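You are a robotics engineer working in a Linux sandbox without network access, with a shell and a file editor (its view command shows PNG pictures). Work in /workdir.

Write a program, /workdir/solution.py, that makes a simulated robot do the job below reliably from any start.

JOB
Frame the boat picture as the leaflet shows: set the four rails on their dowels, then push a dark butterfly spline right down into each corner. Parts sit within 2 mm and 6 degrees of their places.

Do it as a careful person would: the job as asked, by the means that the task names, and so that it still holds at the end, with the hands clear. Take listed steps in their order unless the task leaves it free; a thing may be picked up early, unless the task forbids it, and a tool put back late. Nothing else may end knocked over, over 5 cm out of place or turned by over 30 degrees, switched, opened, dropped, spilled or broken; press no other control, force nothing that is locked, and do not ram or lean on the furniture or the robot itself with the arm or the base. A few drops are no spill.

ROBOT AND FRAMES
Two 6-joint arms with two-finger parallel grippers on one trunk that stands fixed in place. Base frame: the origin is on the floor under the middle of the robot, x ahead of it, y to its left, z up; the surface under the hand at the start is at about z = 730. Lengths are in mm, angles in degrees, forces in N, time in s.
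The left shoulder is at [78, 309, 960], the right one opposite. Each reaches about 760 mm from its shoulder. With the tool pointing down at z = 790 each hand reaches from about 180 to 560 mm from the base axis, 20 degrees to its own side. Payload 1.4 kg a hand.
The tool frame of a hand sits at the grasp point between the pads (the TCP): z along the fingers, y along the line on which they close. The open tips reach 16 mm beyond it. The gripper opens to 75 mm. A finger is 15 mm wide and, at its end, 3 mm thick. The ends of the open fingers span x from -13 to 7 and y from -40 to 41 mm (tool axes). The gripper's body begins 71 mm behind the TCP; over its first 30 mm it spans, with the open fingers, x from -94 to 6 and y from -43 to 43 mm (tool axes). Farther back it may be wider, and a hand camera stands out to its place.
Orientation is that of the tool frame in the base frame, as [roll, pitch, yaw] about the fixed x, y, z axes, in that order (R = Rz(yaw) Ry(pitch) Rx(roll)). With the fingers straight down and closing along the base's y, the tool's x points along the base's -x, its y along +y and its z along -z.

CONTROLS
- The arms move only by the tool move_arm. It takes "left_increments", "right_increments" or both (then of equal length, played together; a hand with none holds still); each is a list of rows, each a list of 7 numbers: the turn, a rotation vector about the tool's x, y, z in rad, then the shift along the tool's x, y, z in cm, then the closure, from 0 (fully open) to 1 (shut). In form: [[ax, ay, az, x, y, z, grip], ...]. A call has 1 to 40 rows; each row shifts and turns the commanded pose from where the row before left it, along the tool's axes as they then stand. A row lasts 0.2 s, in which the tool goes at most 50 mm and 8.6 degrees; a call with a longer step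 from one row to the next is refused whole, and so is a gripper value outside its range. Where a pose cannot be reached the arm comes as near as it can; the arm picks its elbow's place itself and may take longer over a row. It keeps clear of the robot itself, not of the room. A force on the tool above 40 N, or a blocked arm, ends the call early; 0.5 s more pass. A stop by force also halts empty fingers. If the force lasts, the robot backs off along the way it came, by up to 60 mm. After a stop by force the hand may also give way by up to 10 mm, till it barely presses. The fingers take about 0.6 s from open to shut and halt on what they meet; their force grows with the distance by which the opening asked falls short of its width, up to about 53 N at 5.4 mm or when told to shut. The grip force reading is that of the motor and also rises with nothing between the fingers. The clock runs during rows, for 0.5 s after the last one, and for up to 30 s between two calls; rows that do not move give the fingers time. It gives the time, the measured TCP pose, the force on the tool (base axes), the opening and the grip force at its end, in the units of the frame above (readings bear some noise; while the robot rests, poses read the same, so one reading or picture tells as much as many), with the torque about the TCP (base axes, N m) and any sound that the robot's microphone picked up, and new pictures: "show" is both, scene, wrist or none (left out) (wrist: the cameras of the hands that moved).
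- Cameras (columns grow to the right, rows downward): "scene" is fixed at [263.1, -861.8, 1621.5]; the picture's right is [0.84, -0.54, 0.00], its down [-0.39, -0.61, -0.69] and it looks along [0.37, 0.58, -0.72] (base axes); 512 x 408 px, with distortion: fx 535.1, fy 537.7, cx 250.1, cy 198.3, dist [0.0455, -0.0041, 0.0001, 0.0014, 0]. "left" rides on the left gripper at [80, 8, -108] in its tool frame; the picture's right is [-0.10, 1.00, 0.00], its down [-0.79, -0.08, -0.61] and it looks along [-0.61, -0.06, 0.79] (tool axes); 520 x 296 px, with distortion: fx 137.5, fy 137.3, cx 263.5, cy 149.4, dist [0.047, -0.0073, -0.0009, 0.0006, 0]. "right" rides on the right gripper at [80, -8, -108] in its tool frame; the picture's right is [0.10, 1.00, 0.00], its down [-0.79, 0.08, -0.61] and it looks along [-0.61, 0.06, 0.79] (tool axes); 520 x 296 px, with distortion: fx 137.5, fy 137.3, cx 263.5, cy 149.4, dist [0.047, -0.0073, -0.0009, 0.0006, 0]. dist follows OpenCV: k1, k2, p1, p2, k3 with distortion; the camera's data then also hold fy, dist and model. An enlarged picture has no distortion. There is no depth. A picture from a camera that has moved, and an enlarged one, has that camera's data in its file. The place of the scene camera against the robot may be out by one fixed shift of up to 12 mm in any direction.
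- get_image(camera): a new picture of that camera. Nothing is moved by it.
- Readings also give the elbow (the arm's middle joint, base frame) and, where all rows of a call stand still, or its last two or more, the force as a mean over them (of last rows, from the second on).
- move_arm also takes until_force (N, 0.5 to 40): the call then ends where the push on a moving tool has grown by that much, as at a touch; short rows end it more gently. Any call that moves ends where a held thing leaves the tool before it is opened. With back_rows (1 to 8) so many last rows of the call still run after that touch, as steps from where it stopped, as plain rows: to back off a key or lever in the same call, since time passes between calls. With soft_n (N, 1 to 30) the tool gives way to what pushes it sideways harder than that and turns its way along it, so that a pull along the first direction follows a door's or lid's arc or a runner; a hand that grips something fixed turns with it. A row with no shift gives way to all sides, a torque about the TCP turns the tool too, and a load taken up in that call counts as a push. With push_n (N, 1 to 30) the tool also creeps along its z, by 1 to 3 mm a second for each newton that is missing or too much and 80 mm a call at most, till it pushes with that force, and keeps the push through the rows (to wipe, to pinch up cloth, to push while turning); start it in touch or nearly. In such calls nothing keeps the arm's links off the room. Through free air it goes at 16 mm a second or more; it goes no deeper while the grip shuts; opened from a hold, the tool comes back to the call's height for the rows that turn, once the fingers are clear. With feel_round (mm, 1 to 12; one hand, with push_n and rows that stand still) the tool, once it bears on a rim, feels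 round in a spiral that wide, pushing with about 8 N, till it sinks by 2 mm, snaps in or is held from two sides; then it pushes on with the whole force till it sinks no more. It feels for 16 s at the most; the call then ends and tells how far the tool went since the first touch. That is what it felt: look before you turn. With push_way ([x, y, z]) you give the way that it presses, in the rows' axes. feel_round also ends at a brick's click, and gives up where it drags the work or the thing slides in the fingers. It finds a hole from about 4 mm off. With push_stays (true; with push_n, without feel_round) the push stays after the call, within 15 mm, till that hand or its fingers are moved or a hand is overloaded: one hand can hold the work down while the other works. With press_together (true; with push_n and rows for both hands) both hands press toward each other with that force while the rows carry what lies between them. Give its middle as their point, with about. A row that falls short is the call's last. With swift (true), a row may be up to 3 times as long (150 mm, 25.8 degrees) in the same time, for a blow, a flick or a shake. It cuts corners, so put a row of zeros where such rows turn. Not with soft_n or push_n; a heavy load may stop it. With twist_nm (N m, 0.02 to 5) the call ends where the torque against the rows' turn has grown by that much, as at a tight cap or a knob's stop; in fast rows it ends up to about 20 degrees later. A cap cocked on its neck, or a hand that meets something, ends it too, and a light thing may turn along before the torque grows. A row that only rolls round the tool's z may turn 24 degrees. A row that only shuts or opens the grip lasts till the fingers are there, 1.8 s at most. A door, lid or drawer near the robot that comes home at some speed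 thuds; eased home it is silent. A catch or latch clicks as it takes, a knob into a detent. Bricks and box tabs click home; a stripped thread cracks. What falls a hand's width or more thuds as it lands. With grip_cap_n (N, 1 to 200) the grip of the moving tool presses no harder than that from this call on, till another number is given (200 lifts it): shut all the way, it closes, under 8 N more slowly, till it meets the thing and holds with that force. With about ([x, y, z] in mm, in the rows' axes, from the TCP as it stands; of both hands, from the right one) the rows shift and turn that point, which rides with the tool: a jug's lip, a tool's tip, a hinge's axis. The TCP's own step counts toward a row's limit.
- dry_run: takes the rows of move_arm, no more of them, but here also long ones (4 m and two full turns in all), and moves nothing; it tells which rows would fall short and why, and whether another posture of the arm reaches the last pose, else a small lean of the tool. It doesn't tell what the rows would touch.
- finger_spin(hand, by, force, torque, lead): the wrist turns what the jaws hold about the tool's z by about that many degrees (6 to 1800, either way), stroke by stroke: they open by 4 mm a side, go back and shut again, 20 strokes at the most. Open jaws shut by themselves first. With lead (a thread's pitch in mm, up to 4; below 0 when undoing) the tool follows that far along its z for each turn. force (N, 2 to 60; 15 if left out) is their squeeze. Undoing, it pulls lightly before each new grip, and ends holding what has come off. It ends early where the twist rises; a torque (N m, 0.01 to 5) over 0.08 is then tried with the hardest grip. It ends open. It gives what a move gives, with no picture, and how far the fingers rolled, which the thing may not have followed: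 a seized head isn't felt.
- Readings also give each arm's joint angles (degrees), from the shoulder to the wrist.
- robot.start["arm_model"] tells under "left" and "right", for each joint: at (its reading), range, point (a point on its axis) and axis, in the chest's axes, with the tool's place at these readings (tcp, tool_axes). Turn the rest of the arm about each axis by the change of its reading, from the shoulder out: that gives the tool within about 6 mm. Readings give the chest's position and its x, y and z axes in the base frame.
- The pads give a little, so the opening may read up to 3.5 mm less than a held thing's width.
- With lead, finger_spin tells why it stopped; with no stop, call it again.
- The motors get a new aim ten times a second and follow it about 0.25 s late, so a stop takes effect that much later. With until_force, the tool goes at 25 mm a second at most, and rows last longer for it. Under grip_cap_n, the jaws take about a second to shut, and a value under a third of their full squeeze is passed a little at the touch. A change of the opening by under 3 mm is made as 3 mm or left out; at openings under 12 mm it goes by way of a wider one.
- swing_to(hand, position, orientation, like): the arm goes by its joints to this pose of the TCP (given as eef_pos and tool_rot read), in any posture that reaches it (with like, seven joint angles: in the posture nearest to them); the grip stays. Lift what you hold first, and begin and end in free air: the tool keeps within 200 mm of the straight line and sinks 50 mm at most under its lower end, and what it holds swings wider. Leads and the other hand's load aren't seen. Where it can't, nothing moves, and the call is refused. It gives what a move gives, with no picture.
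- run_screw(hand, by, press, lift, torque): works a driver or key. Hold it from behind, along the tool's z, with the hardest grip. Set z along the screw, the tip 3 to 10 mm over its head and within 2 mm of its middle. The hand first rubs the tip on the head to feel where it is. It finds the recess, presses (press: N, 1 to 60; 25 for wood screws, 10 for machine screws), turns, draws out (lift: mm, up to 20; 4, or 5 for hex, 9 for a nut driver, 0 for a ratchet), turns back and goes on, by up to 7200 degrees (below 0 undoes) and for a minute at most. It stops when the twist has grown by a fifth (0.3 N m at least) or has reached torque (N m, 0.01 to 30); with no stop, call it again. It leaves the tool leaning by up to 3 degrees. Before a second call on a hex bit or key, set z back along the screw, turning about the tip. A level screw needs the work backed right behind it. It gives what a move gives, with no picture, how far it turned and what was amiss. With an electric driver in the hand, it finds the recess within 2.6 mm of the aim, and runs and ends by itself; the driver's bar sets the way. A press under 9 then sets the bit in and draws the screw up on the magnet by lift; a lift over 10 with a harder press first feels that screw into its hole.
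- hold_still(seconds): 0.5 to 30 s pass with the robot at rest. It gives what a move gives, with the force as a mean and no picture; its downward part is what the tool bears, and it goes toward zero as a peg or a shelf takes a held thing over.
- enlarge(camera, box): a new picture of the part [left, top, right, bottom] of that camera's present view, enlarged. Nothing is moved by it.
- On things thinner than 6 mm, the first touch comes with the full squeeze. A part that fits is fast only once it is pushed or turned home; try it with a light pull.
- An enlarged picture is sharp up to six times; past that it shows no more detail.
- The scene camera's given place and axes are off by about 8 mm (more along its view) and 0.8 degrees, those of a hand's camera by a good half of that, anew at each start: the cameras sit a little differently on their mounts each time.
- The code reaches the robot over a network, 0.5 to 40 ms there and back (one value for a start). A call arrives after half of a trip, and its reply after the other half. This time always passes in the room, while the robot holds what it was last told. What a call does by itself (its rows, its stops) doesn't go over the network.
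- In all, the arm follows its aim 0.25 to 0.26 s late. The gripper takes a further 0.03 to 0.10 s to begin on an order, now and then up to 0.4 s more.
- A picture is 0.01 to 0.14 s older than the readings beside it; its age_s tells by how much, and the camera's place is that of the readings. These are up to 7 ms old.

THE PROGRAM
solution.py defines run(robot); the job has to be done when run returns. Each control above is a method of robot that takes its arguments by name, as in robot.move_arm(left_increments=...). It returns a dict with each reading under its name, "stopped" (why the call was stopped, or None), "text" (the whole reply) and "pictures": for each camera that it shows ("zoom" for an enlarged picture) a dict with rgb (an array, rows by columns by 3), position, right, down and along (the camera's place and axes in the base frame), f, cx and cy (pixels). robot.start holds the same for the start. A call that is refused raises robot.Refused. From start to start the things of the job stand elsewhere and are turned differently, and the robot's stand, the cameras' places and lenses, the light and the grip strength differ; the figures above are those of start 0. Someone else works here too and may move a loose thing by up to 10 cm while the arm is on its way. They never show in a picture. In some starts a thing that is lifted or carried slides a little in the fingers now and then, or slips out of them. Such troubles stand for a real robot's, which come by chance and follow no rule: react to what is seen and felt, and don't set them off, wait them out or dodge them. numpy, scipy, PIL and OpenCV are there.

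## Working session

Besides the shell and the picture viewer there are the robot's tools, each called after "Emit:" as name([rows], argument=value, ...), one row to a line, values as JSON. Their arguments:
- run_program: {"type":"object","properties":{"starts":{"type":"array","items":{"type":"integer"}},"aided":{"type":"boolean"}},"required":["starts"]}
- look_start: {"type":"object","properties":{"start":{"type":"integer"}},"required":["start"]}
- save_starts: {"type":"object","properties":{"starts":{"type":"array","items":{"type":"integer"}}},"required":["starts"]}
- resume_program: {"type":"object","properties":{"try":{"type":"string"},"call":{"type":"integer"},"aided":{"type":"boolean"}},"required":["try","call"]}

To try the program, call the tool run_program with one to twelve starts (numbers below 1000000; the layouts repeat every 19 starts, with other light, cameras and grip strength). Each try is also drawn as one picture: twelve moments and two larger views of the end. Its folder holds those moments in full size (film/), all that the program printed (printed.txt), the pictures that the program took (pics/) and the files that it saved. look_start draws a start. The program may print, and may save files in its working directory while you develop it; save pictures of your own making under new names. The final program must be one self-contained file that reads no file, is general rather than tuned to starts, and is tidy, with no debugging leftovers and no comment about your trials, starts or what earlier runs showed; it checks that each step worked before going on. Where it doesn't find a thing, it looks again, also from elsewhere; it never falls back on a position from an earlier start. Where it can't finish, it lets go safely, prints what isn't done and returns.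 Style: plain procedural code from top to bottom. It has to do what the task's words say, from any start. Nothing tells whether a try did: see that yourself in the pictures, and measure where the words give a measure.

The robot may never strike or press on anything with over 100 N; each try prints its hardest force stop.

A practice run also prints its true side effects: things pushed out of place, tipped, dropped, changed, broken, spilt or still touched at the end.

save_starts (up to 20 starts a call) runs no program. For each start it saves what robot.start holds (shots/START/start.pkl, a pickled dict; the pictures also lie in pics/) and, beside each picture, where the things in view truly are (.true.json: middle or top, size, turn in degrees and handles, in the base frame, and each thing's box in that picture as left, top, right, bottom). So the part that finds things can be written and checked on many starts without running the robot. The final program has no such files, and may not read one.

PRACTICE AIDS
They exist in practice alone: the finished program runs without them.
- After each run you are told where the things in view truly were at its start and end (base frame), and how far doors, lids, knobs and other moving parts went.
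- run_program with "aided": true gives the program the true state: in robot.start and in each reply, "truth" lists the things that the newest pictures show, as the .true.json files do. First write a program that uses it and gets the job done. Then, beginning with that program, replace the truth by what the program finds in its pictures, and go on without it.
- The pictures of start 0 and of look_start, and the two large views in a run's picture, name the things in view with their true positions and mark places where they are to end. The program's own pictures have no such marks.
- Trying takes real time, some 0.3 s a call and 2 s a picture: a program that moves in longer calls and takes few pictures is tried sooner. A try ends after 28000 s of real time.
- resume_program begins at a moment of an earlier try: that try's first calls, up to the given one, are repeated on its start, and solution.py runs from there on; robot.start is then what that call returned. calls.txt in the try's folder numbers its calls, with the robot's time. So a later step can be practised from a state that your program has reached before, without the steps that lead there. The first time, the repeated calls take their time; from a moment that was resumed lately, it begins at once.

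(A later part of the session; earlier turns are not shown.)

```bash
cd /workdir; ls; ls runs | tail -20; wc -l src/*.py sol.py solution.py; cat mk.sh
```

```text
b1.py
b2.py
b3.py
ba.py
d1.py
dev_tail.py
dg.py
dump.py
dv.py
e10.py
e11.py
e12.py
e13.py
e14.py
e15.py
e16.py
e17.py
e18.py
e19.py
e2.py
e3.py
e4.py
e5.py
e6.py
e7.py
e8.py
e9.py
ed.py
fl.py
g1.py
g10.py
g11.py
g2.py
g3.py
g4.py
g5.py
g6.py
g7.py
g8.py
g9.py
grab.py
h1.py
j1.py
kin.py
lay.py
ld.py
m1.py
m2.py
mk.sh
nt.sh
p1.py
p2.py
p3.py
pic.py
pics
q1.py
q10.py
q2.py
q3.py
q4.py
q5.py
q6.py
q7.py
q8.py
q9.py
replay.py
res.py
rp.py
runs
sheet.py
shots
sol.py
solution.py
src
st.py
st2.py
st3.py
st4.py
start0
state.py
t1.py
t2.py
t3.py
t4.py
t5.py
t6.py
t7.py
t8.py
t9.py
trk.py
tw.py
v
ver
xlib.py
y1.py
y2.py
y3.py
y4.py
y5.py
y6.py
015_start40
015_start41
015_start45
015_start49
016_start45
017_start31
017_start32
017_start37
017_start39
017_start45
017_start48
018_start14
018_start15
018_start17
018_start57
018_start68
018_start9
019_start68
020_start68
021_start68
   107 src/a_head.py
   225 src/b_arm.py
   207 src/c_cam.py
   110 src/d_shapes.py
   261 src/e_look.py
   319 src/f_find.py
   300 src/g_plan.py
   370 src/h_do.py
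    88 src/z_run.py
  1965 sol.py
  2024 solution.py
  5976 total
cat src/*.py | grep -v '#dev$' > sol.py
cat src/*.py dev_tail.py > solution.py
```

```bash
cd /workdir; sh mk.sh; cp solution.py ver/022.py; cat src/a_head.py src/b_arm.py
```

```text
"""Frame the boat picture: four rails onto their dowels, then a spline into each corner.

Lengths are in mm and angles in degrees. Poses are 4 x 4 matrices in the base frame.
Everything is found with the hand cameras, by fitting the edges of the parts' shapes.
"""
import functools
import itertools
import math
from types import SimpleNamespace

import cv2
import numpy as np
from scipy.ndimage import gaussian_filter1d

HANDS = ("left", "right")
SIDE = {"left": 1, "right": -1}

# The robot and all that is learnt about the scene during one run.
W = SimpleNamespace()


# ---------------------------------------------------------------- poses

def rx(deg):
    c, s = math.cos(math.radians(deg)), math.sin(math.radians(deg))
    return np.array([[1, 0, 0], [0, c, -s], [0, s, c]])


def ry(deg):
    c, s = math.cos(math.radians(deg)), math.sin(math.radians(deg))
    return np.array([[c, 0, s], [0, 1, 0], [-s, 0, c]])


def rz(deg):
    c, s = math.cos(math.radians(deg)), math.sin(math.radians(deg))
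    return np.array([[c, -s, 0], [s, c, 0], [0, 0, 1]])


def pose(R=None, p=(0, 0, 0)):
    T = np.eye(4)
    if R is not None:
        T[:3, :3] = R
    T[:3, 3] = p
    return T


def inv(T):
    return pose(T[:3, :3].T, -T[:3, :3].T @ T[:3, 3])


def apply(T, points):
    return np.asarray(points, float) @ T[:3, :3].T + T[:3, 3]


def shifted(T, by):
    return pose(T[:3, :3], T[:3, 3] + by)


def raised(T, by):
    return shifted(T, (0, 0, by))


def from_vector(v):
    """Pose from a shift and a rotation vector (rad)."""
    return pose(cv2.Rodrigues(np.array(v[3:], float))[0], v[:3])


def to_vector(T):
    R = T[:3, :3]
    axis = np.array([R[2, 1] - R[1, 2], R[0, 2] - R[2, 0], R[1, 0] - R[0, 1]]) / 2
    sine = np.linalg.norm(axis)
    return np.r_[T[:3, 3], axis * math.atan2(sine, (np.trace(R) - 1) / 2) / max(sine, 1e-12)]


def apart(A, B):
    """Distance and angle between two poses."""
    cosine = (np.trace(A[:3, :3].T @ B[:3, :3]) - 1) / 2
    return np.linalg.norm(A[:3, 3] - B[:3, 3]), math.degrees(math.acos(np.clip(cosine, -1, 1)))


def bearing(v):
    return math.degrees(math.atan2(v[1], v[0]))


def tilt(v):
    """Angle between a line and the vertical."""
    return math.degrees(math.atan2(math.hypot(v[0], v[1]), abs(v[2])))


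def flat(v):
    return np.array([v[0], v[1], 0.0])


def unit(v):
    return np.asarray(v, float) / max(np.linalg.norm(v), 1e-9)


def lined_up(R, axis, way):
    """Axes turned a little, so that one of them lies along a way."""
    return cv2.Rodrigues(np.cross(R[:, axis], way) * np.sign(R[:, axis] @ way))[0] @ R


def pointing_down(yaw, pitch=0, roll=0):
    """Tool axes with x along yaw; a positive pitch brings the camera's side down."""
    return rz(yaw) @ rx(180 + roll) @ ry(-pitch)


# ---------------------------------------------------------------- arms

UPPER_ARM, FOREARM, WRIST = 264.0, np.array([-60.0, 0, 245]), 74.0
FLANGE_TO_TCP = np.array([44, 0, 166.3])
STRAIGHTEST = 36.0       # the least angle that the elbow is given; a straighter arm stops on false forces
FULL_OPENING = 75.0


def arm_base(hand):
    return W.chest + (60, 300 * SIDE[hand], 0)


def forward(hand, q):
    """Tool pose for the six joint angles."""
    R = rz(q[0])
    p = arm_base(hand) + R[:, 0] * 20
    R = R @ ry(q[1])
    p = p + R[:, 2] * UPPER_ARM
    R = R @ ry(q[2])
    p = p + R @ FOREARM
    R = R @ ry(q[3])
    p = p + R[:, 2] * WRIST
    R = R @ rx(q[4]) @ rz(q[5])
    return pose(R, p + R @ FLANGE_TO_TCP)


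def joints_for(hand, T):
    """Joint angles for a tool pose; beyond the arm's length the elbow's angle goes on falling."""
    w = T[:3, 3] - T[:3, :3] @ FLANGE_TO_TCP - arm_base(hand)
    swing = bearing(w)
    M = rz(-swing) @ T[:3, :3]
    dip = math.atan2(M[0, 2], M[2, 2]) % (2 * math.pi)
    u = math.hypot(w[0], w[1]) - 20 - WRIST * math.sin(dip)
    v = w[2] - WRIST * math.cos(dip)
    fore = math.hypot(FOREARM[0], FOREARM[2])
    cosine = (u * u + v * v - UPPER_ARM ** 2 - fore ** 2) / (2 * UPPER_ARM * fore)
    bend = math.acos(max(cosine, -1)) if cosine < 1 else 1 - cosine
    shoulder = math.atan2(u, v) - math.atan2(fore * math.sin(bend), UPPER_ARM + fore * math.cos(bend))
    elbow = bend + math.atan2(-FOREARM[0], FOREARM[2])
    side = math.asin(max(-1, min(1, -M[1, 2])))
    return np.r_[swing, np.degrees([shoulder, elbow, dip - shoulder - elbow, side, math.atan2(M[1, 0], M[1, 1])])]


def seat_error(hand, errors):
    """How the arm's base is shifted and tilted. Its errors are six joint offsets, a shift and a tilt."""
    base = pose(None, arm_base(hand))
    return base @ pose(rx(errors[9]) @ ry(errors[10]), errors[6:9]) @ inv(base)


def set_errors(hand, errors):
    W.errors[hand], W.unseat[hand] = errors, inv(seat_error(hand, errors))


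def corrected(hand, read, q, errors):
    """The true pose of a tool that is read, or commanded, at a pose with the joint angles q."""
    return seat_error(hand, errors) @ forward(hand, q + errors[:6]) @ inv(forward(hand, q)) @ read


def motor_angles(hand, T):
    return joints_for(hand, W.unseat[hand] @ T) - W.errors[hand][:6]


def slack(hand, T):
    """How many degrees the joints have to spare at a pose; below zero it is out of reach."""
    q = motor_angles(hand, T)
    return min(q[2] - W.straightest[hand] - 1, 150 - q[2], 85 - abs(q[3]), 70 - abs(q[4]), 115 - abs(q[5]))


def call(name, **arguments):
    """Use one of the robot's controls. Gives its reply, or None if it is refused."""
    try:
        reply = getattr(W.robot, name)(**arguments)
    except W.robot.Refused as refusal:
        print(f"The robot refused {name}: {refusal}")
        return None
    if "t" in reply:
        W.now = reply
    return reply


def read_pose(hand):
    roll, pitch, yaw = W.now[hand + "_tool_rot"]
    return pose(rz(yaw) @ ry(pitch) @ rx(roll), W.now[hand + "_eef_pos"])


def read_joints(hand):
    a, s = W.now[hand + "_joint angles"], -SIDE[hand]
    return np.array([s * a[0], a[1], a[3], a[4], s * (a[5] - 90), s * a[6]])


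def tool_pose(hand):
    return corrected(hand, read_pose(hand), read_joints(hand), W.errors[hand])


def aimed_pose(hand):
    return corrected(hand, W.aim[hand], joints_for(hand, W.aim[hand]), W.errors[hand])


def opening(hand):
    return W.now[hand + "_gripper_width"]


def play(hand, aims, rest=1):
    """Command the aims row by row. False if the robot stopped early or fell short."""
    rows, at = [], W.aim[hand]
    for aim in aims:
        v = to_vector(inv(at) @ aim)
        rows.append([*map(float, v[3:]), *map(float, v[:3] / 10), W.closure[hand]])
        at = aim
    rows += [[0.0] * 6 + [W.closure[hand]]] * rest
    for first in range(0, len(rows), 40):
        reply = call("move_arm", **{hand + "_increments": rows[first:first + 40]})
        if reply is None or reply["stopped"] or "out of reach" in reply["text"]:
            note("HALTED", reply and [l for l in reply["text"].split("\n") if "out of" in l])  #dev
            take_bearings(hand)
            return False
    W.aim[hand] = at
    return True


def take_bearings(hand):
    """After a halt the commanded pose isn't known, so command a pose outright, with the elbow well bent."""
    elbow = read_joints(hand)[2]
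    if W.now.get("stopped") and elbow < W.straightest[hand] + 1:
        W.straightest[hand] = float(np.clip(elbow + 4, W.straightest[hand], STRAIGHTEST + 8))
    call("hold_still", seconds=0.5)
    W.aim[hand] = attainable(hand, read_pose(hand))
    reply = call("swing_to", hand=hand, position=W.aim[hand][:3, 3].tolist(), orientation=W.now[hand + "_tool_rot"],
                 like=W.now[hand + "_joint angles"])
    if reply is None or reply["stopped"]:
        W.aim[hand] = read_pose(hand)


def attainable(hand, aim):
    """An aim, drawn in toward the arm and turned back from the wrist's stop as far as the joints need."""
    inward = -rz(joints_for(hand, aim)[0])[:, 0]
    for shift in np.arange(0, 90, 0.5):
        q = joints_for(hand, shifted(aim, shift * inward))
        if q[2] > W.straightest[hand] - 0.01 and q[3] < 87:
            return forward(hand, np.r_[q[:5], np.clip(q[5], -116.5, 116.5)])
    return aim


def path_to(hand, start, goal, speed):
    """Aims from start to goal: the wrist swings round the arm's base and the tool's height changes evenly."""
    goal = attainable(hand, goal)
    q0, q1 = joints_for(hand, start), joints_for(hand, goal)
    base = arm_base(hand)
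    r0, r1 = (np.linalg.norm((apply(T, -FLANGE_TO_TCP) - base)[:2]) for T in (start, goal))
    count = max(1, math.ceil(apart(start, goal)[0] / speed))
    while True:
        aims = []
        for s in np.arange(1, count) / count:
            q = q0 + s * (q1 - q0)
            R = forward(hand, q)[:3, :3]
            p = base + rz(q[0])[:, 0] * (r0 + s * (r1 - r0)) + R @ FLANGE_TO_TCP
            aims.append(attainable(hand, pose(R, (p[0], p[1], start[2, 3] + s * (goal[2, 3] - start[2, 3])))))
        aims.append(goal)
        steps = [apart(a, b) for a, b in zip([start] + aims, aims)]
        excess = max(max(d / 45, angle / min(8, speed / 4 + 1)) for d, angle in steps)
        if excess <= 1 or count > 150:
            return aims
        count = math.ceil(count * excess)


def move(hand, *goals, speed=30, rest=1):
    """Take the tool through the goals, at so many mm a row."""
    aims = [W.aim[hand]]
    for goal in goals:
        q = motor_angles(hand, goal)
        q[2] = max(q[2], 20)
        aims += path_to(hand, aims[-1], forward(hand, q), speed)
    return play(hand, aims[1:], rest)


def nudge(hand, goal):
    """Shift the aim toward what the tool still lacks to a goal nearby. The last few mm count
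    half, because the joints make up part of them by themselves."""
    lack = to_vector(inv(tool_pose(hand)) @ goal)
    lack[:3] -= 0.45 * np.clip(lack[:3], -4, 4)
    lack[3:] *= 0.7
    return play(hand, path_to(hand, W.aim[hand], W.aim[hand] @ from_vector(lack), 6))


def settle(hand, goal, within=1.0):
    """Make up for friction and sag until the tool is at a goal. False if something is in its way."""
    for step in range(6):
        distance, angle = apart(tool_pose(hand), goal)
        note("      settle", (tool_pose(hand) - goal)[:3, 3], angle, (aimed_pose(hand) - goal)[:3, 3], W.now[hand + "_contact_force"])  #dev
        if max(distance, angle) < within + 0.3 * max(step - 1, 0):
            return True
        if not nudge(hand, goal) or apart(tool_pose(hand), aimed_pose(hand))[0] > 11:
            return False
    return apart(tool_pose(hand), goal)[0] < 5


def push(hand, shift, speed=8, rest=1):
    """Shift the aim, whatever the tool meets."""
    return play(hand, path_to(hand, W.aim[hand], shifted(W.aim[hand], shift), speed), rest)


def lift(hand, by, speed=8):
    return push(hand, (0, 0, by), speed)


def slide(hand, shift):
    """Drag what the fingers have along the table, then ease off the pull."""
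    start, aim = tool_pose(hand)[:3, 3], W.aim[hand]
    for _ in range(int(np.linalg.norm(shift) / 22) + 3):
        lack = start + shift - tool_pose(hand)[:3, 3]
        note("      slide", lack, apart(tool_pose(hand), aim)[1], W.now[hand + "_contact_force"], opening(hand))  #dev
        step = flat(lack) * min(1, 22 / max(np.linalg.norm(lack), 1)) + (0, 0, 0.6 * lack[2])
        if np.linalg.norm(lack) < 4:
            break
        if not push(hand, step, rest=0):
            return
    eased = shifted(aim, flat(tool_pose(hand)[:3, 3] - start) + (0, 0, (W.aim[hand] - aim)[2, 3]))
    play(hand, path_to(hand, W.aim[hand], eased, 8))


def set_opening(hand, width):
    W.closure[hand] = float(np.clip(1 - width / FULL_OPENING, 0, 1))
    play(hand, [], rest=3)
```

Emit:
run_program(starts=[28,33,87,23,43,25])

```text
start 28: the program ran to its end; ended at 1075 s after 1089 calls; force stops 0; side effects: none; picture: runs/022_start28/film.png
truly, at the start (base frame, mm): boat picture middle [610.0, 62.0, 744.0], turned -5.0 degrees; long rail middle [620.0, 342.0, 746.0], turned -84.0 degrees; short rail middle [547.0, 325.0, 746.0], turned -81.0 degrees; butterfly spline middle [473.0, 328.0, 751.0], turned -26.0 degrees; butterfly spline middle [412.0, 205.0, 736.0], turned -92.0 degrees; long rail middle [611.0, -311.0, 746.0], turned -79.0 degrees; short rail middle [506.0, -314.0, 746.0], turned 98.0 degrees; butterfly spline middle [429.0, -147.0, 751.0], turned -142.0 degrees; butterfly spline middle [445.0, -300.0, 751.0], turned -21.0 degrees; left rail board middle [541.0, 334.0, 734.0], turned -84.0 degrees; right rail board middle [521.0, -263.0, 734.0], turned -92.0 degrees
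truly, at the end (base frame, mm): boat picture middle [380.0, 17.0, 744.0], turned 9.0 degrees; long rail middle [369.0, 93.0, 751.0], turned -172.0 degrees; short rail middle [475.0, 32.0, 751.0], turned 98.0 degrees; butterfly spline middle [277.0, 77.0, 756.0], turned -126.0 degrees; butterfly spline middle [461.0, 104.0, 756.0], turned -37.0 degrees; long rail middle [391.0, -59.0, 751.0], turned 9.0 degrees; short rail middle [285.0, 2.0, 751.0], turned -82.0 degrees; butterfly spline middle [299.0, -71.0, 756.0], turned -36.0 degrees; butterfly spline middle [483.0, -41.0, 756.0], turned -127.0 degrees; left rail board middle [541.0, 334.0, 734.0], turned -84.0 degrees; right rail board middle [521.0, -263.0, 734.0], turned -92.0 degrees
The picture is framed.
calls 1090 cpu 63 t 1074.6

start 33: the program ran to its end; ended at 1013 s after 858 calls; force stops 0; side effects: none; picture: runs/022_start33/film.png
truly, at the start (base frame, mm): boat picture middle [623.0, 67.0, 744.0], turned -163.0 degrees; long rail middle [659.0, 377.0, 746.0], turned -82.0 degrees; short rail middle [549.0, 347.0, 746.0], turned -93.0 degrees; butterfly spline middle [477.0, 337.0, 751.0], turned 140.0 degrees; butterfly spline middle [446.0, 250.0, 751.0], turned -98.0 degrees; long rail middle [625.0, -296.0, 746.0], turned 119.0 degrees; short rail middle [525.0, -248.0, 746.0], turned 93.0 degrees; butterfly spline middle [427.0, -180.0, 751.0], turned 97.0 degrees; butterfly spline middle [450.0, -278.0, 751.0], turned -5.0 degrees; right rail board middle [520.0, -258.0, 734.0], turned -90.0 degrees; left rail board middle [545.0, 358.0, 734.0], turned -96.0 degrees
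truly, at the end (base frame, mm): boat picture middle [379.0, 47.0, 744.0], turned -80.0 degrees; long rail middle [455.0, 61.0, 751.0], turned 100.0 degrees; short rail middle [362.0, 142.0, 751.0], turned -170.0 degrees; butterfly spline middle [435.0, 152.0, 756.0], turned 145.0 degrees; butterfly spline middle [290.0, 126.0, 756.0], turned -125.0 degrees; long rail middle [303.0, 34.0, 751.0], turned -80.0 degrees; short rail middle [395.0, -47.0, 751.0], turned -170.0 degrees; butterfly spline middle [322.0, -57.0, 756.0], turned 145.0 degrees; butterfly spline middle [468.0, -31.0, 756.0], turned -125.0 degrees; left rail board middle [543.0, 358.0, 734.0], turned -96.0 degrees; right rail board middle [520.0, -258.0, 734.0], turned -90.0 degrees
The picture is framed.
calls 859 cpu 68 t 1012.8

start 87: the program ran to its end; ended at 907 s after 787 calls; force stops 0; side effects: none; picture: runs/022_start87/film.png
truly, at the start (base frame, mm): boat picture middle [630.0, 65.0, 744.0], turned 17.0 degrees; long rail middle [667.0, 417.0, 745.0], turned -64.0 degrees; short rail middle [535.0, 384.0, 746.0], turned -96.0 degrees; butterfly spline middle [463.0, 464.0, 751.0], turned 63.0 degrees; butterfly spline middle [444.0, 296.0, 751.0], turned 15.0 degrees; long rail middle [615.0, -239.0, 746.0], turned 77.0 degrees; short rail middle [531.0, -260.0, 746.0], turned 71.0 degrees; butterfly spline middle [416.0, -68.0, 741.0], turned -111.0 degrees; butterfly spline middle [464.0, -226.0, 751.0], turned -18.0 degrees; right rail board middle [537.0, -221.0, 734.0], turned -103.0 degrees; left rail board middle [531.0, 395.0, 734.0], turned -99.0 degrees
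truly, at the end (base frame, mm): boat picture middle [379.0, 34.0, 744.0], turned 7.0 degrees; long rail middle [369.0, 110.0, 751.0], turned -173.0 degrees; short rail middle [474.0, 46.0, 751.0], turned 97.0 degrees; butterfly spline middle [462.0, 119.0, 756.0], turned 142.0 degrees; butterfly spline middle [277.0, 97.0, 756.0], turned 52.0 degrees; long rail middle [388.0, -42.0, 751.0], turned 7.0 degrees; short rail middle [283.0, 23.0, 751.0], turned -83.0 degrees; butterfly spline middle [480.0, -27.0, 756.0], turned -128.0 degrees; butterfly spline middle [295.0, -50.0, 756.0], turned -38.0 degrees; left rail board middle [531.0, 395.0, 734.0], turned -99.0 degrees; right rail board middle [537.0, -221.0, 734.0], turned -103.0 degrees
The picture is framed.
calls 788 cpu 51 t 906.8

start 23: the program ran to its end; ended at 1061 s after 907 calls; force stops 0; side effects: none; picture: runs/022_start23/film.png
truly, at the start (base frame, mm): boat picture middle [611.0, 88.0, 744.0], turned 10.0 degrees; long rail middle [628.0, 380.0, 746.0], turned -90.0 degrees; short rail middle [519.0, 384.0, 746.0], turned -93.0 degrees; butterfly spline middle [478.0, 400.0, 751.0], turned -80.0 degrees; butterfly spline middle [382.0, 316.0, 742.0], turned -53.0 degrees; long rail middle [625.0, -233.0, 746.0], turned 95.0 degrees; short rail middle [550.0, -230.0, 746.0], turned 98.0 degrees; butterfly spline middle [355.0, -117.0, 742.0], turned -74.0 degrees; butterfly spline middle [477.0, -265.0, 751.0], turned 0.0 degrees; right rail board middle [546.0, -240.0, 734.0], turned -85.0 degrees; left rail board middle [548.0, 380.0, 734.0], turned -90.0 degrees
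truly, at the end (base frame, mm): boat picture middle [383.0, 38.0, 744.0], turned 94.0 degrees; long rail middle [460.0, 44.0, 751.0], turned 95.0 degrees; short rail middle [375.0, 134.0, 751.0], turned -176.0 degrees; butterfly spline middle [449.0, 136.0, 756.0], turned -41.0 degrees; butterfly spline middle [302.0, 126.0, 756.0], turned -131.0 degrees; long rail middle [306.0, 32.0, 751.0], turned -86.0 degrees; short rail middle [390.0, -57.0, 751.0], turned 4.0 degrees; butterfly spline middle [316.0, -60.0, 756.0], turned -41.0 degrees; butterfly spline middle [464.0, -48.0, 756.0], turned 50.0 degrees; left rail board middle [548.0, 380.0, 734.0], turned -90.0 degrees; right rail board middle [545.0, -240.0, 734.0], turned -85.0 degrees
The picture is framed.
calls 908 cpu 69 t 1060.8

start 43: the program ran to its end; ended at 808 s after 699 calls; force stops 0; side effects: none; picture: runs/022_start43/film.png
truly, at the start (base frame, mm): boat picture middle [516.0, 19.0, 744.0], turned -90.0 degrees; long rail middle [646.0, 333.0, 746.0], turned 59.0 degrees; short rail middle [488.0, 391.0, 746.0], turned -173.0 degrees; butterfly spline middle [437.0, 295.0, 751.0], turned -23.0 degrees; butterfly spline middle [416.0, 203.0, 751.0], turned 46.0 degrees; long rail middle [604.0, -277.0, 746.0], turned 90.0 degrees; short rail middle [529.0, -267.0, 746.0], turned 93.0 degrees; butterfly spline middle [424.0, -181.0, 751.0], turned 69.0 degrees; butterfly spline middle [454.0, -297.0, 751.0], turned -5.0 degrees; right rail board middle [524.0, -277.0, 734.0], turned -90.0 degrees; left rail board middle [523.0, 297.0, 734.0], turned -96.0 degrees
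truly, at the end (base frame, mm): boat picture middle [386.0, -26.0, 744.0], turned -106.0 degrees; long rail middle [312.0, -5.0, 751.0], turned -106.0 degrees; short rail middle [412.0, 67.0, 751.0], turned 165.0 degrees; butterfly spline middle [340.0, 84.0, 756.0], turned -150.0 degrees; butterfly spline middle [483.0, 44.0, 756.0], turned 119.0 degrees; long rail middle [460.0, -46.0, 751.0], turned 74.0 degrees; short rail middle [360.0, -118.0, 751.0], turned -15.0 degrees; butterfly spline middle [290.0, -96.0, 756.0], turned 119.0 degrees; butterfly spline middle [432.0, -135.0, 756.0], turned -151.0 degrees; left rail board middle [523.0, 297.0, 734.0], turned -96.0 degrees; right rail board middle [523.0, -280.0, 734.0], turned -89.0 degrees
The picture is framed.
calls 700 cpu 42 t 808.4

start 25: the program ran to its end; ended at 833 s after 687 calls; force stops 0; side effects: none; picture: runs/022_start25/film.png
truly, at the start (base frame, mm): boat picture middle [579.0, 69.0, 744.0], turned 80.0 degrees; long rail middle [597.0, 433.0, 746.0], turned -1.0 degrees; short rail middle [493.0, 290.0, 746.0], turned -33.0 degrees; butterfly spline middle [463.0, 388.0, 751.0], turned -79.0 degrees; butterfly spline middle [388.0, 238.0, 742.0], turned -92.0 degrees; long rail middle [629.0, -258.0, 746.0], turned 78.0 degrees; short rail middle [544.0, -257.0, 746.0], turned 77.0 degrees; butterfly spline middle [457.0, -143.0, 751.0], turned -170.0 degrees; butterfly spline middle [464.0, -266.0, 751.0], turned -21.0 degrees; left rail board middle [534.0, 370.0, 734.0], turned -89.0 degrees; right rail board middle [537.0, -265.0, 734.0], turned -106.0 degrees
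truly, at the end (base frame, mm): boat picture middle [370.0, 13.0, 744.0], turned 93.0 degrees; long rail middle [447.0, 17.0, 751.0], turned 93.0 degrees; short rail middle [365.0, 109.0, 751.0], turned -178.0 degrees; butterfly spline middle [291.0, 102.0, 756.0], turned -132.0 degrees; butterfly spline middle [439.0, 110.0, 756.0], turned -42.0 degrees; long rail middle [293.0, 9.0, 751.0], turned -87.0 degrees; short rail middle [374.0, -83.0, 751.0], turned 3.0 degrees; butterfly spline middle [300.0, -84.0, 756.0], turned -42.0 degrees; butterfly spline middle [448.0, -75.0, 756.0], turned -132.0 degrees; left rail board middle [534.0, 370.0, 734.0], turned -89.0 degrees; right rail board middle [537.0, -265.0, 734.0], turned -106.0 degrees
The picture is framed.
calls 688 cpu 40 t 833.0
```

View /workdir/runs/022_start33/film.png

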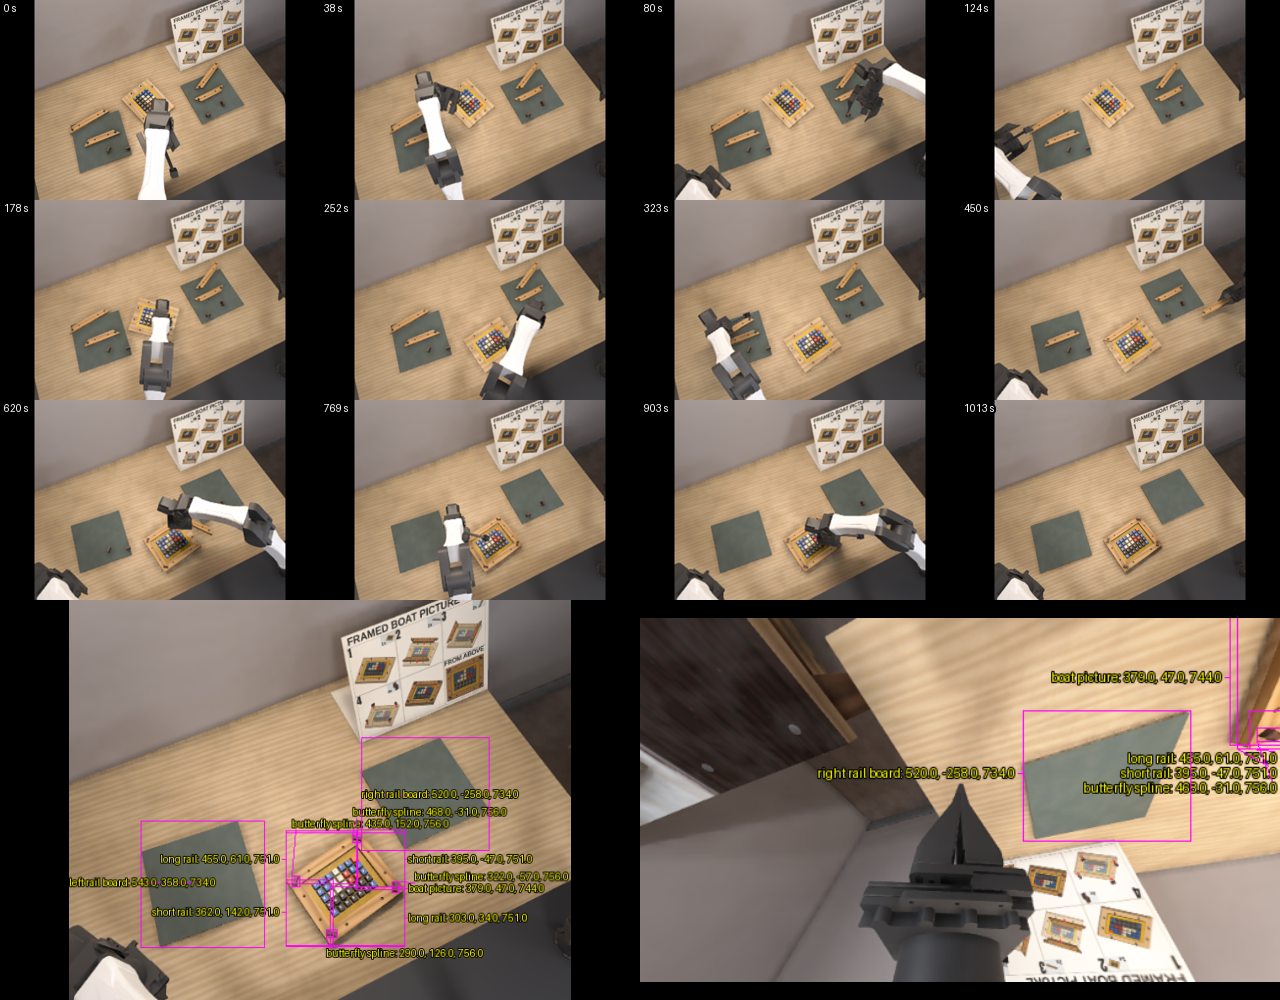

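```bash
cd /workdir; cat src/c_cam.py src/d_shapes.py
```

```text
# ---------------------------------------------------------------- pictures and edge fitting

ANY, DARK, YELLOW = 0, 1, 2      # kinds of edge: any contrast, dark inside, yellow inside

# Corners of a finger in the tool frame, with y counted outward from its pad.
FINGER_OUTLINE = np.array([(-49.1, 1.8, -35), (-10.4, -0.3, 11.8), (3.6, 0.1, 16), (4.5, 2.9, 16),
                           (5.1, 7.6, -12.6), (5.5, 23.9, -52)])
FINGER_HULL = np.vstack([FINGER_OUTLINE, [(5.5, 0, -64), (5.5, 27, -64), (-70, 0, -64), (-10.4, 3, 11.8)]])
PALM_HULL = np.array([(x, y, z) for x in (7, -94) for y in (-52, 52) for z in (-57, -75)], float)


def camera_pose(picture):
    return pose(np.array([picture["right"], picture["down"], picture["along"]]).T, picture["position"])


def finger(points, sign, width):
    return (points + (0, width / 2, 0)) * (1, sign, 1)


def pixels(view, points):
    """Pixels of points that are given in the camera's frame."""
    return points[:, :2] / np.maximum(points[:, 2:], 1) * view.f + view.centre


def project(view, points):
    return pixels(view, apply(inv(view.T), points))


def cast(view, pixel, z):
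    """Where the ray through a pixel meets the level z."""
    ray = view.T[:3, :3] @ np.r_[(pixel - view.centre) / view.f, 1]
    return view.T[:3, 3] + ray * (z - view.T[2, 3]) / min(ray[2], -1e-3)


def fill_hull(mask, points, value=1):
    corners = cv2.convexHull(np.round(np.clip(points, -5000, 5000) * 8).astype(np.int32))
    cv2.fillConvexPoly(mask, corners, value, shift=3)


def snap(hand, points):
    """An enlarged picture from a hand's camera that holds the given points."""
    raw = W.robot.start["pictures"][hand]
    height, width = raw["rgb"].shape[:2]
    seen = apply(inv(tool_pose(hand) @ W.mount[hand]), points)
    slant = seen[:, :2] / np.maximum(seen[:, 2:], 10)
    slant *= 1 + 0.04 * np.minimum((slant ** 2).sum(1, keepdims=True), 2)
    spots = np.clip(slant * raw["f"] + (raw["cx"], raw["cy"]), 0, (width, height))
    size = np.array([width, height]) * np.clip((np.ptp(spots, axis=0) / (width, height)).max(), 1 / 6, 0.8)
    corner = np.clip((spots.min(0) + spots.max(0) - size) / 2, 0, (width, height) - size)
    box = [int(round(v)) for v in (*corner, *(corner + size))]
    picture = call("enlarge", camera=hand, box=box)["pictures"]["zoom"]
    view = SimpleNamespace(hand=hand, rgb=picture["rgb"], f=picture["f"], width=opening(hand),
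                           centre=np.array([picture["cx"], picture["cy"]]) - 0.5,
                           light=(picture["rgb"].astype(np.float32) / 255) ** 2.2,
                           read=read_pose(hand), joints=read_joints(hand), tool=tool_pose(hand))
    view.T = view.tool @ W.mount[hand]
    view.covered = np.zeros(view.rgb.shape[:2], np.uint8)
    for hull in (finger(FINGER_HULL, 1, view.width), finger(FINGER_HULL, -1, view.width), PALM_HULL):
        fill_hull(view.covered, pixels(view, apply(inv(W.mount[hand]), hull)))
    view.covered = cv2.dilate(view.covered, np.ones((7, 7), np.uint8))
    return view


def line(a, b, spacing, kind=ANY, trim=1.0):
    """Edge samples from a to b: rows of point, direction and kind."""
    a, b = np.array(a, float), np.array(b, float)
    length = np.linalg.norm(b - a)
    count = max(1, round((length - 2 * trim) / spacing))
    along = trim + (np.arange(count) + 0.5) / count * (length - 2 * trim)
    way = (b - a) / length
    return np.c_[a + along[:, None] * way, np.tile(way, (count, 1)), np.full(count, kind)]


def ring(polygon, z, spacing, kind=ANY, trim=1.0):
    return np.vstack([line((*a, z), (*b, z), spacing, kind, trim)
                      for a, b in zip(polygon, np.roll(polygon, -1, 0))])


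def arc(centre, radius, z, angles, kind):
    c, s, zero = np.cos(angles), np.sin(angles), 0 * angles
    return np.c_[centre[0] + radius * c, centre[1] + radius * s, zero + z, -s, c, zero, zero + kind]


def rectangle(a, b, centre=(0, 0)):
    return np.array([(-a, -b), (a, -b), (a, b), (-a, b)], float) + centre


def prism_corners(polygon, low, high):
    return np.array([(*corner, z) for z in (low, high) for corner in polygon])


def hidden(points, eye, polygon, low, high):
    """Which points an upright prism hides from the eye."""
    def cross(a, b):
        return a[..., 0] * b[..., 1] - a[..., 1] * b[..., 0]

    ray = eye - points
    rise = np.where(abs(ray[:, 2]) < 1e-6, 1e-6, ray[:, 2])
    ta, tb = (low + 0.05 - points[:, 2]) / rise, (high - 0.05 - points[:, 2]) / rise
    t0 = np.maximum(np.minimum(ta, tb), 0.6 / np.linalg.norm(ray, axis=1))
    t1 = np.minimum(np.maximum(ta, tb), 1)
    u = polygon[None] - (points[:, :2] + t0[:, None] * ray[:, :2])[:, None]
    v = np.roll(u, -1, 1)
    e = ((t1 - t0)[:, None] * ray[:, :2])[:, None]
    crosses = (cross(e, u) * cross(e, v) < 0) & (cross(u, v) * cross(u - e, v - e) < 0)
    spans = ((u[..., 1] > 0) != (v[..., 1] > 0)) & (cross(u, v) * (v[..., 1] - u[..., 1]) > 0)
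    return (t1 > t0) & (crosses.any(1) | (spans.sum(1) % 2 == 1))


def in_sight(samples, eye, blockers):
    """The samples that none of the blockers, each a pose and a prism, hides from the eye."""
    for place, prism in blockers:
        samples = samples[~hidden(apply(inv(place), samples[:, :3]), apply(inv(place), eye), *prism)]
    return samples


def find_edges(view, in_camera, samples, reach):
    """Search across each sample for its edge. Gives the samples in sight and, for each,
    the edge's pixel, the edge's normal and a weight that is zero where none was found."""
    height, width = view.covered.shape
    seen = apply(in_camera, samples[:, :3])
    at = pixels(view, seen)
    whole = np.clip(at, 0, (width - 1, height - 1)).astype(int)
    keep = (seen[:, 2] > 20) & (at > 3).all(1) & (at < (width - 4, height - 4)).all(1)
    keep &= view.covered[whole[:, 1], whole[:, 0]] == 0
    samples, at = samples[keep], at[keep]
    if not len(samples):
        return samples, at, at, np.zeros(0)
    way = pixels(view, apply(in_camera, samples[:, :3] + 0.1 * samples[:, 3:6])) - at
    way /= np.linalg.norm(way, axis=1, keepdims=True) + 1e-9
    normal = np.c_[-way[:, 1], way[:, 0]]
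    across = np.arange(-int(reach) - 3, int(reach) + 3.1, 0.5)
    profile = 0
    for k in (-1, 0, 1):
        grid = ((at + k * way)[:, None] + across[None, :, None] * normal[:, None]).astype(np.float32)
        profile += cv2.remap(view.light, grid, None, cv2.INTER_LINEAR, borderMode=cv2.BORDER_REPLICATE) / 3

    def slope(values):
        d = 2 * gaussian_filter1d(values, 1.4, axis=1, order=1, mode="nearest")
        kind = samples[:, 6:7]
        return np.where(kind == DARK, d.mean(2),
                        np.where(kind == YELLOW, d[..., 2], np.sqrt((d * d).mean(2))))

    sharp, strength = slope(profile), slope(np.sqrt(profile ** (1 / 2.2) * 255 + 4))
    peak = np.zeros(sharp.shape, bool)
    peak[:, 1:-1] = (sharp[:, 1:-1] >= sharp[:, :-2]) & (sharp[:, 1:-1] > sharp[:, 2:])
    merit = np.sqrt(np.maximum(strength, 0)) * np.exp(-(across / reach) ** 2)
    merit *= peak & (abs(across) <= reach) & (strength > 0.08)
    i, j = np.arange(len(samples)), np.clip(merit.argmax(1), 1, len(across) - 2)
    a, b, c = sharp[i, j - 1], sharp[i, j], sharp[i, j + 1]
    shift = across[j] + 0.25 * (a - c) / np.minimum(a - 2 * b + c, -1e-6)
    weight = np.where(merit.max(1) > 0, np.minimum(strength[i, j] / 0.5, 1), 0)
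    return samples, at + normal * shift[:, None], normal, weight


def fit(views, edges, T, reach, spread=(20, 20, 20, 10, 10, 10), blockers=()):
    """Move the pose T until a shape's edges lie on those in the views.

    edges(view, eye, coarse) gives the shape's edges that show from an eye in its own frame;
    reach is how far off T may be, in mm; spread says how far the pose may stray from T
    along and about its own axes; blockers are prisms in front, with their poses.
    """
    expected = T
    prior = np.diag(1 / np.r_[spread[:3], np.radians(spread[3:])] ** 2)
    scales = [view.f / np.linalg.norm(view.T[:3, 3] - T[:3, 3]) for view in views]
    reaches = [reach]
    while reaches[-1] * max(scales) > 2:
        reaches.append(reaches[-1] * 0.7)
    for reach in [reach] + reaches + [0]:
        matches = []
        for view, scale in zip(views, scales):
            eye = apply(inv(T), view.T[:3, 3])
            samples = in_sight(edges(view, eye, reach > 2.5), eye, [(inv(T) @ place, prism) for place, prism in blockers])
            search = max(2.0, reach * scale)
            matches.append((view, search, *find_edges(view, inv(view.T) @ T, samples, search)))
        for step in range(4):
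            normal_matrix, pull = prior.copy(), -prior @ to_vector(inv(expected) @ T)
            hits = total = 0
            for view, search, samples, found, normal, weight in matches:
                in_camera = inv(view.T) @ T
                seen = apply(in_camera, samples[:, :3])
                miss = ((found - pixels(view, seen)) * normal).sum(1)
                gradient = np.c_[normal, -(normal * seen[:, :2]).sum(1) / seen[:, 2]] * view.f / seen[:, 2:]
                gradient = gradient @ in_camera[:3, :3]
                J = np.c_[gradient, np.cross(samples[:, :3], gradient)]
                scatter = max(0.5, search * 0.5 * 0.7 ** step)
                trust = weight / (1 + (miss / scatter) ** 2) ** 2 / max(1, scatter) ** 2
                normal_matrix += J.T @ (J * trust[:, None])
                pull += J.T @ (miss * trust)
                hits += ((abs(miss) < 1) & (weight > 0)).sum()
                total += len(miss)
            T = T @ from_vector(np.linalg.solve(normal_matrix, pull))
    return SimpleNamespace(T=T, score=hits / max(total, 20), hits=hits, certainty=normal_matrix)


def top_down(view, image, z, corner, shape, cell):
    """An image of the view laid onto the level z: rows go along y, columns along x."""
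    lens = np.array([[view.f, 0, view.centre[0]], [0, view.f, view.centre[1]], [0, 0, 1]])
    plane = np.array([[cell, 0, corner[0]], [0, cell, corner[1]], [0, 0, z], [0, 0, 1]])
    in_camera = inv(view.T)[:3] @ plane
    laid = cv2.warpPerspective(image, lens @ in_camera, shape[::-1],
                               flags=cv2.INTER_LINEAR | cv2.WARP_INVERSE_MAP)
    rows, columns = np.ogrid[:shape[0], :shape[1]]
    laid[in_camera[2, 0] * columns + in_camera[2, 1] * rows + in_camera[2, 2] < 20] = 0
    return laid


# ---------------------------------------------------------------- shapes

# The picture's frame lies in the middle of its base's top, with x along the long sides.
BASE, BASE_THICKNESS, BASE_HEIGHT = (110, 91), 11, 13
MAT, MAT_TOP = (82, 63.2), 2.2
KEY_PITCH, KEY_TOP, KEY_BLOCK = 19.24, 12.85, (66.5, 47.5)
DOWEL_RADIUS, DOWEL_TOP = 2.95, 14.5
DOWELS = np.array([(sx * x, sy * y) for x, y in ((52, 77), (96, 33)) for sx in (1, -1) for sy in (1, -1)], float)
BOARD_HALF, BOARD_HEIGHT = 123, 9

MAT_EDGES = ring(rectangle(*MAT), MAT_TOP, 3, YELLOW)
BASE_EDGES = np.vstack([ring(rectangle(*BASE), z, 4) for z in (0, -BASE_THICKNESS)])
KEY_EDGES = np.vstack([ring(rectangle(6.52, 6.94, (i * KEY_PITCH, j * KEY_PITCH)), KEY_TOP, 4, trim=2)
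                       for i in range(-3, 4) for j in range(-2, 3)])


def dowel_edges(centre, eye):
    facing = math.atan2(eye[1] - centre[1], eye[0] - centre[0])
    a, b = (centre + DOWEL_RADIUS * np.array([math.cos(t), math.sin(t)])
            for t in (facing + math.pi / 2, facing - math.pi / 2))
    fan, top = np.linspace(-0.8, 0.8, 5), DOWEL_TOP - 1.9
    return np.vstack([line((*a, 0), (*a, top), 2, DARK), line((*b, top), (*b, 0), 2, DARK),
                      arc(centre, DOWEL_RADIUS, 0, facing + fan, DARK)])


def picture_edges(view, eye, coarse):
    """The edges of the picture and of the tops of the rails that sit on it."""
    samples = [MAT_EDGES] if coarse else [MAT_EDGES, BASE_EDGES, KEY_EDGES, *(dowel_edges(c, eye) for c in DOWELS)]
    samples, tops = np.vstack(samples), []
    for kind, index in W.seated:
        if kind in RAILS:
            slot, top = SLOTS[kind][index], all_edges(kind)
            top = top[(top[:, 2] == 7) & ((abs(top[:, 1]) < 13.9) | (np.arange(len(top)) % 2 == 0))]
            tops.append(np.c_[apply(slot, top[:, :3]), top[:, 3:6] @ slot[:3, :3].T, top[:, 6]])
            outward = apply(inv(slot), samples[:, :3])[:, 1]
            samples[outward > -14.5, 6] = ANY
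            samples = samples[outward < 13]
    solids = [(pose(), (rectangle(*BASE), -BASE_THICKNESS, 0)), (pose(), (rectangle(64, 45), 0, KEY_TOP - 0.5))]
    solids += blocking((kind, SLOTS[kind][index]) for kind, index in W.seated)
    return in_sight(np.vstack([samples, *tops]), eye, solids)


def finger_edges(view, eye, coarse):
    samples = []
    for sign in (1, -1):
        corners = finger(FINGER_OUTLINE, sign, view.width)
        for a, b, count in zip(corners, corners[1:], (20, 6, 6, 14, 20)):
            length = np.linalg.norm(a - b)
            samples.append(line(*((a, b) if sign < 0 else (b, a)), 0.8 * length / count, DARK, 0.1 * length))
    return np.vstack(samples)


def rail_outline(length):
    """A rail from above: mitred ends with a dovetail notch each, the long outer side at +y."""
    end = np.array([(-28.44, -14), (-20.08, -5.62), (-30.05, 0.12), (-20.18, 10), (-14.45, 0.02), (-0.5, 14)])
    end += (length / 2, 0)
    return np.vstack([end, end[::-1] * (-1, 1)])


def bow_tie(length, end, waist):
    return np.array([(length, -end), (length, end), (0, waist), (-length, end), (-length, -end), (0, -waist)], float)


RAILS, KINDS = ("long", "short"), ("long", "short", "spline")
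NAMES = {"long": "long rail(s)", "short": "short rail(s)", "spline": "spline(s)"}
HALF_SIZE = {"long": np.array([109.5, 14, 7]), "short": np.array([90.5, 14, 7]), "spline": np.array([11, 6.5, 12])}
HOLE_AT = {"long": 52, "short": 33}
SPLINE_BODY, SPLINE_FACE = bow_tie(11, 6.5, 3.5), bow_tie(9.8, 4.94, 2.27)
SPLINE_CORNERS = np.vstack([prism_corners(SPLINE_BODY, -10, 10), prism_corners(SPLINE_FACE, -12, 12)])
PRISMS = {"long": [(rail_outline(220), -7, 7)], "short": [(rail_outline(182), -7, 7)],
          "spline": [(SPLINE_BODY * 0.995, -10, 10), (SPLINE_FACE, -12, 12)]}

# Where the parts belong, in the picture's frame.
SLOTS = {"long": [pose(rz(a), rz(a) @ (0, 77, 7)) for a in (0, 180)],
         "short": [pose(rz(a), rz(a) @ (0, 96, 7)) for a in (90, 270)],
         "spline": [pose(rz(-45 * sx * sy), (93 * sx, 74 * sy, 12)) for sx in (1, -1) for sy in (1, -1)]}


@functools.cache
def all_edges(kind):
    if kind == "spline":
        rings = [ring(polygon, sign * z, 0.9, trim=0.7)
                 for polygon, z in ((SPLINE_BODY, 10), (SPLINE_FACE, 12)) for sign in (1, -1)]
        return np.vstack(rings + [line((*corner, -10), (*corner, 10), 0.9, trim=0.5) for corner in SPLINE_BODY])
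    outline = PRISMS[kind][0][0]
    holes = np.vstack([arc((sign * HOLE_AT[kind], 0), 3.4, 7, np.arange(20) * math.pi / 10, DARK) for sign in (1, -1)])
    return np.vstack([ring(outline, 7, 2), ring(outline, -7, 3), holes, holes * (-1, 1, -1, -1, 1, -1, 1)]
                     + [line((*corner, -7), (*corner, 7), 3) for corner in outline])


def blocking(parts):
    return [(T, prism) for kind, T in parts for prism in PRISMS[kind]]


def edges_of(kind):
    return lambda view, eye, coarse: in_sight(all_edges(kind), eye, blocking([(kind, pose())]))


EDGES = {kind: edges_of(kind) for kind in PRISMS}


def corners_of(kind, T):
    return apply(T, SPLINE_CORNERS) if kind == "spline" else box_corners(kind, T)


def box_corners(kind, T, margin=0):
    x, y, z = HALF_SIZE[kind] + margin
    return apply(T, prism_corners(rectangle(x, y), -z, z))
```

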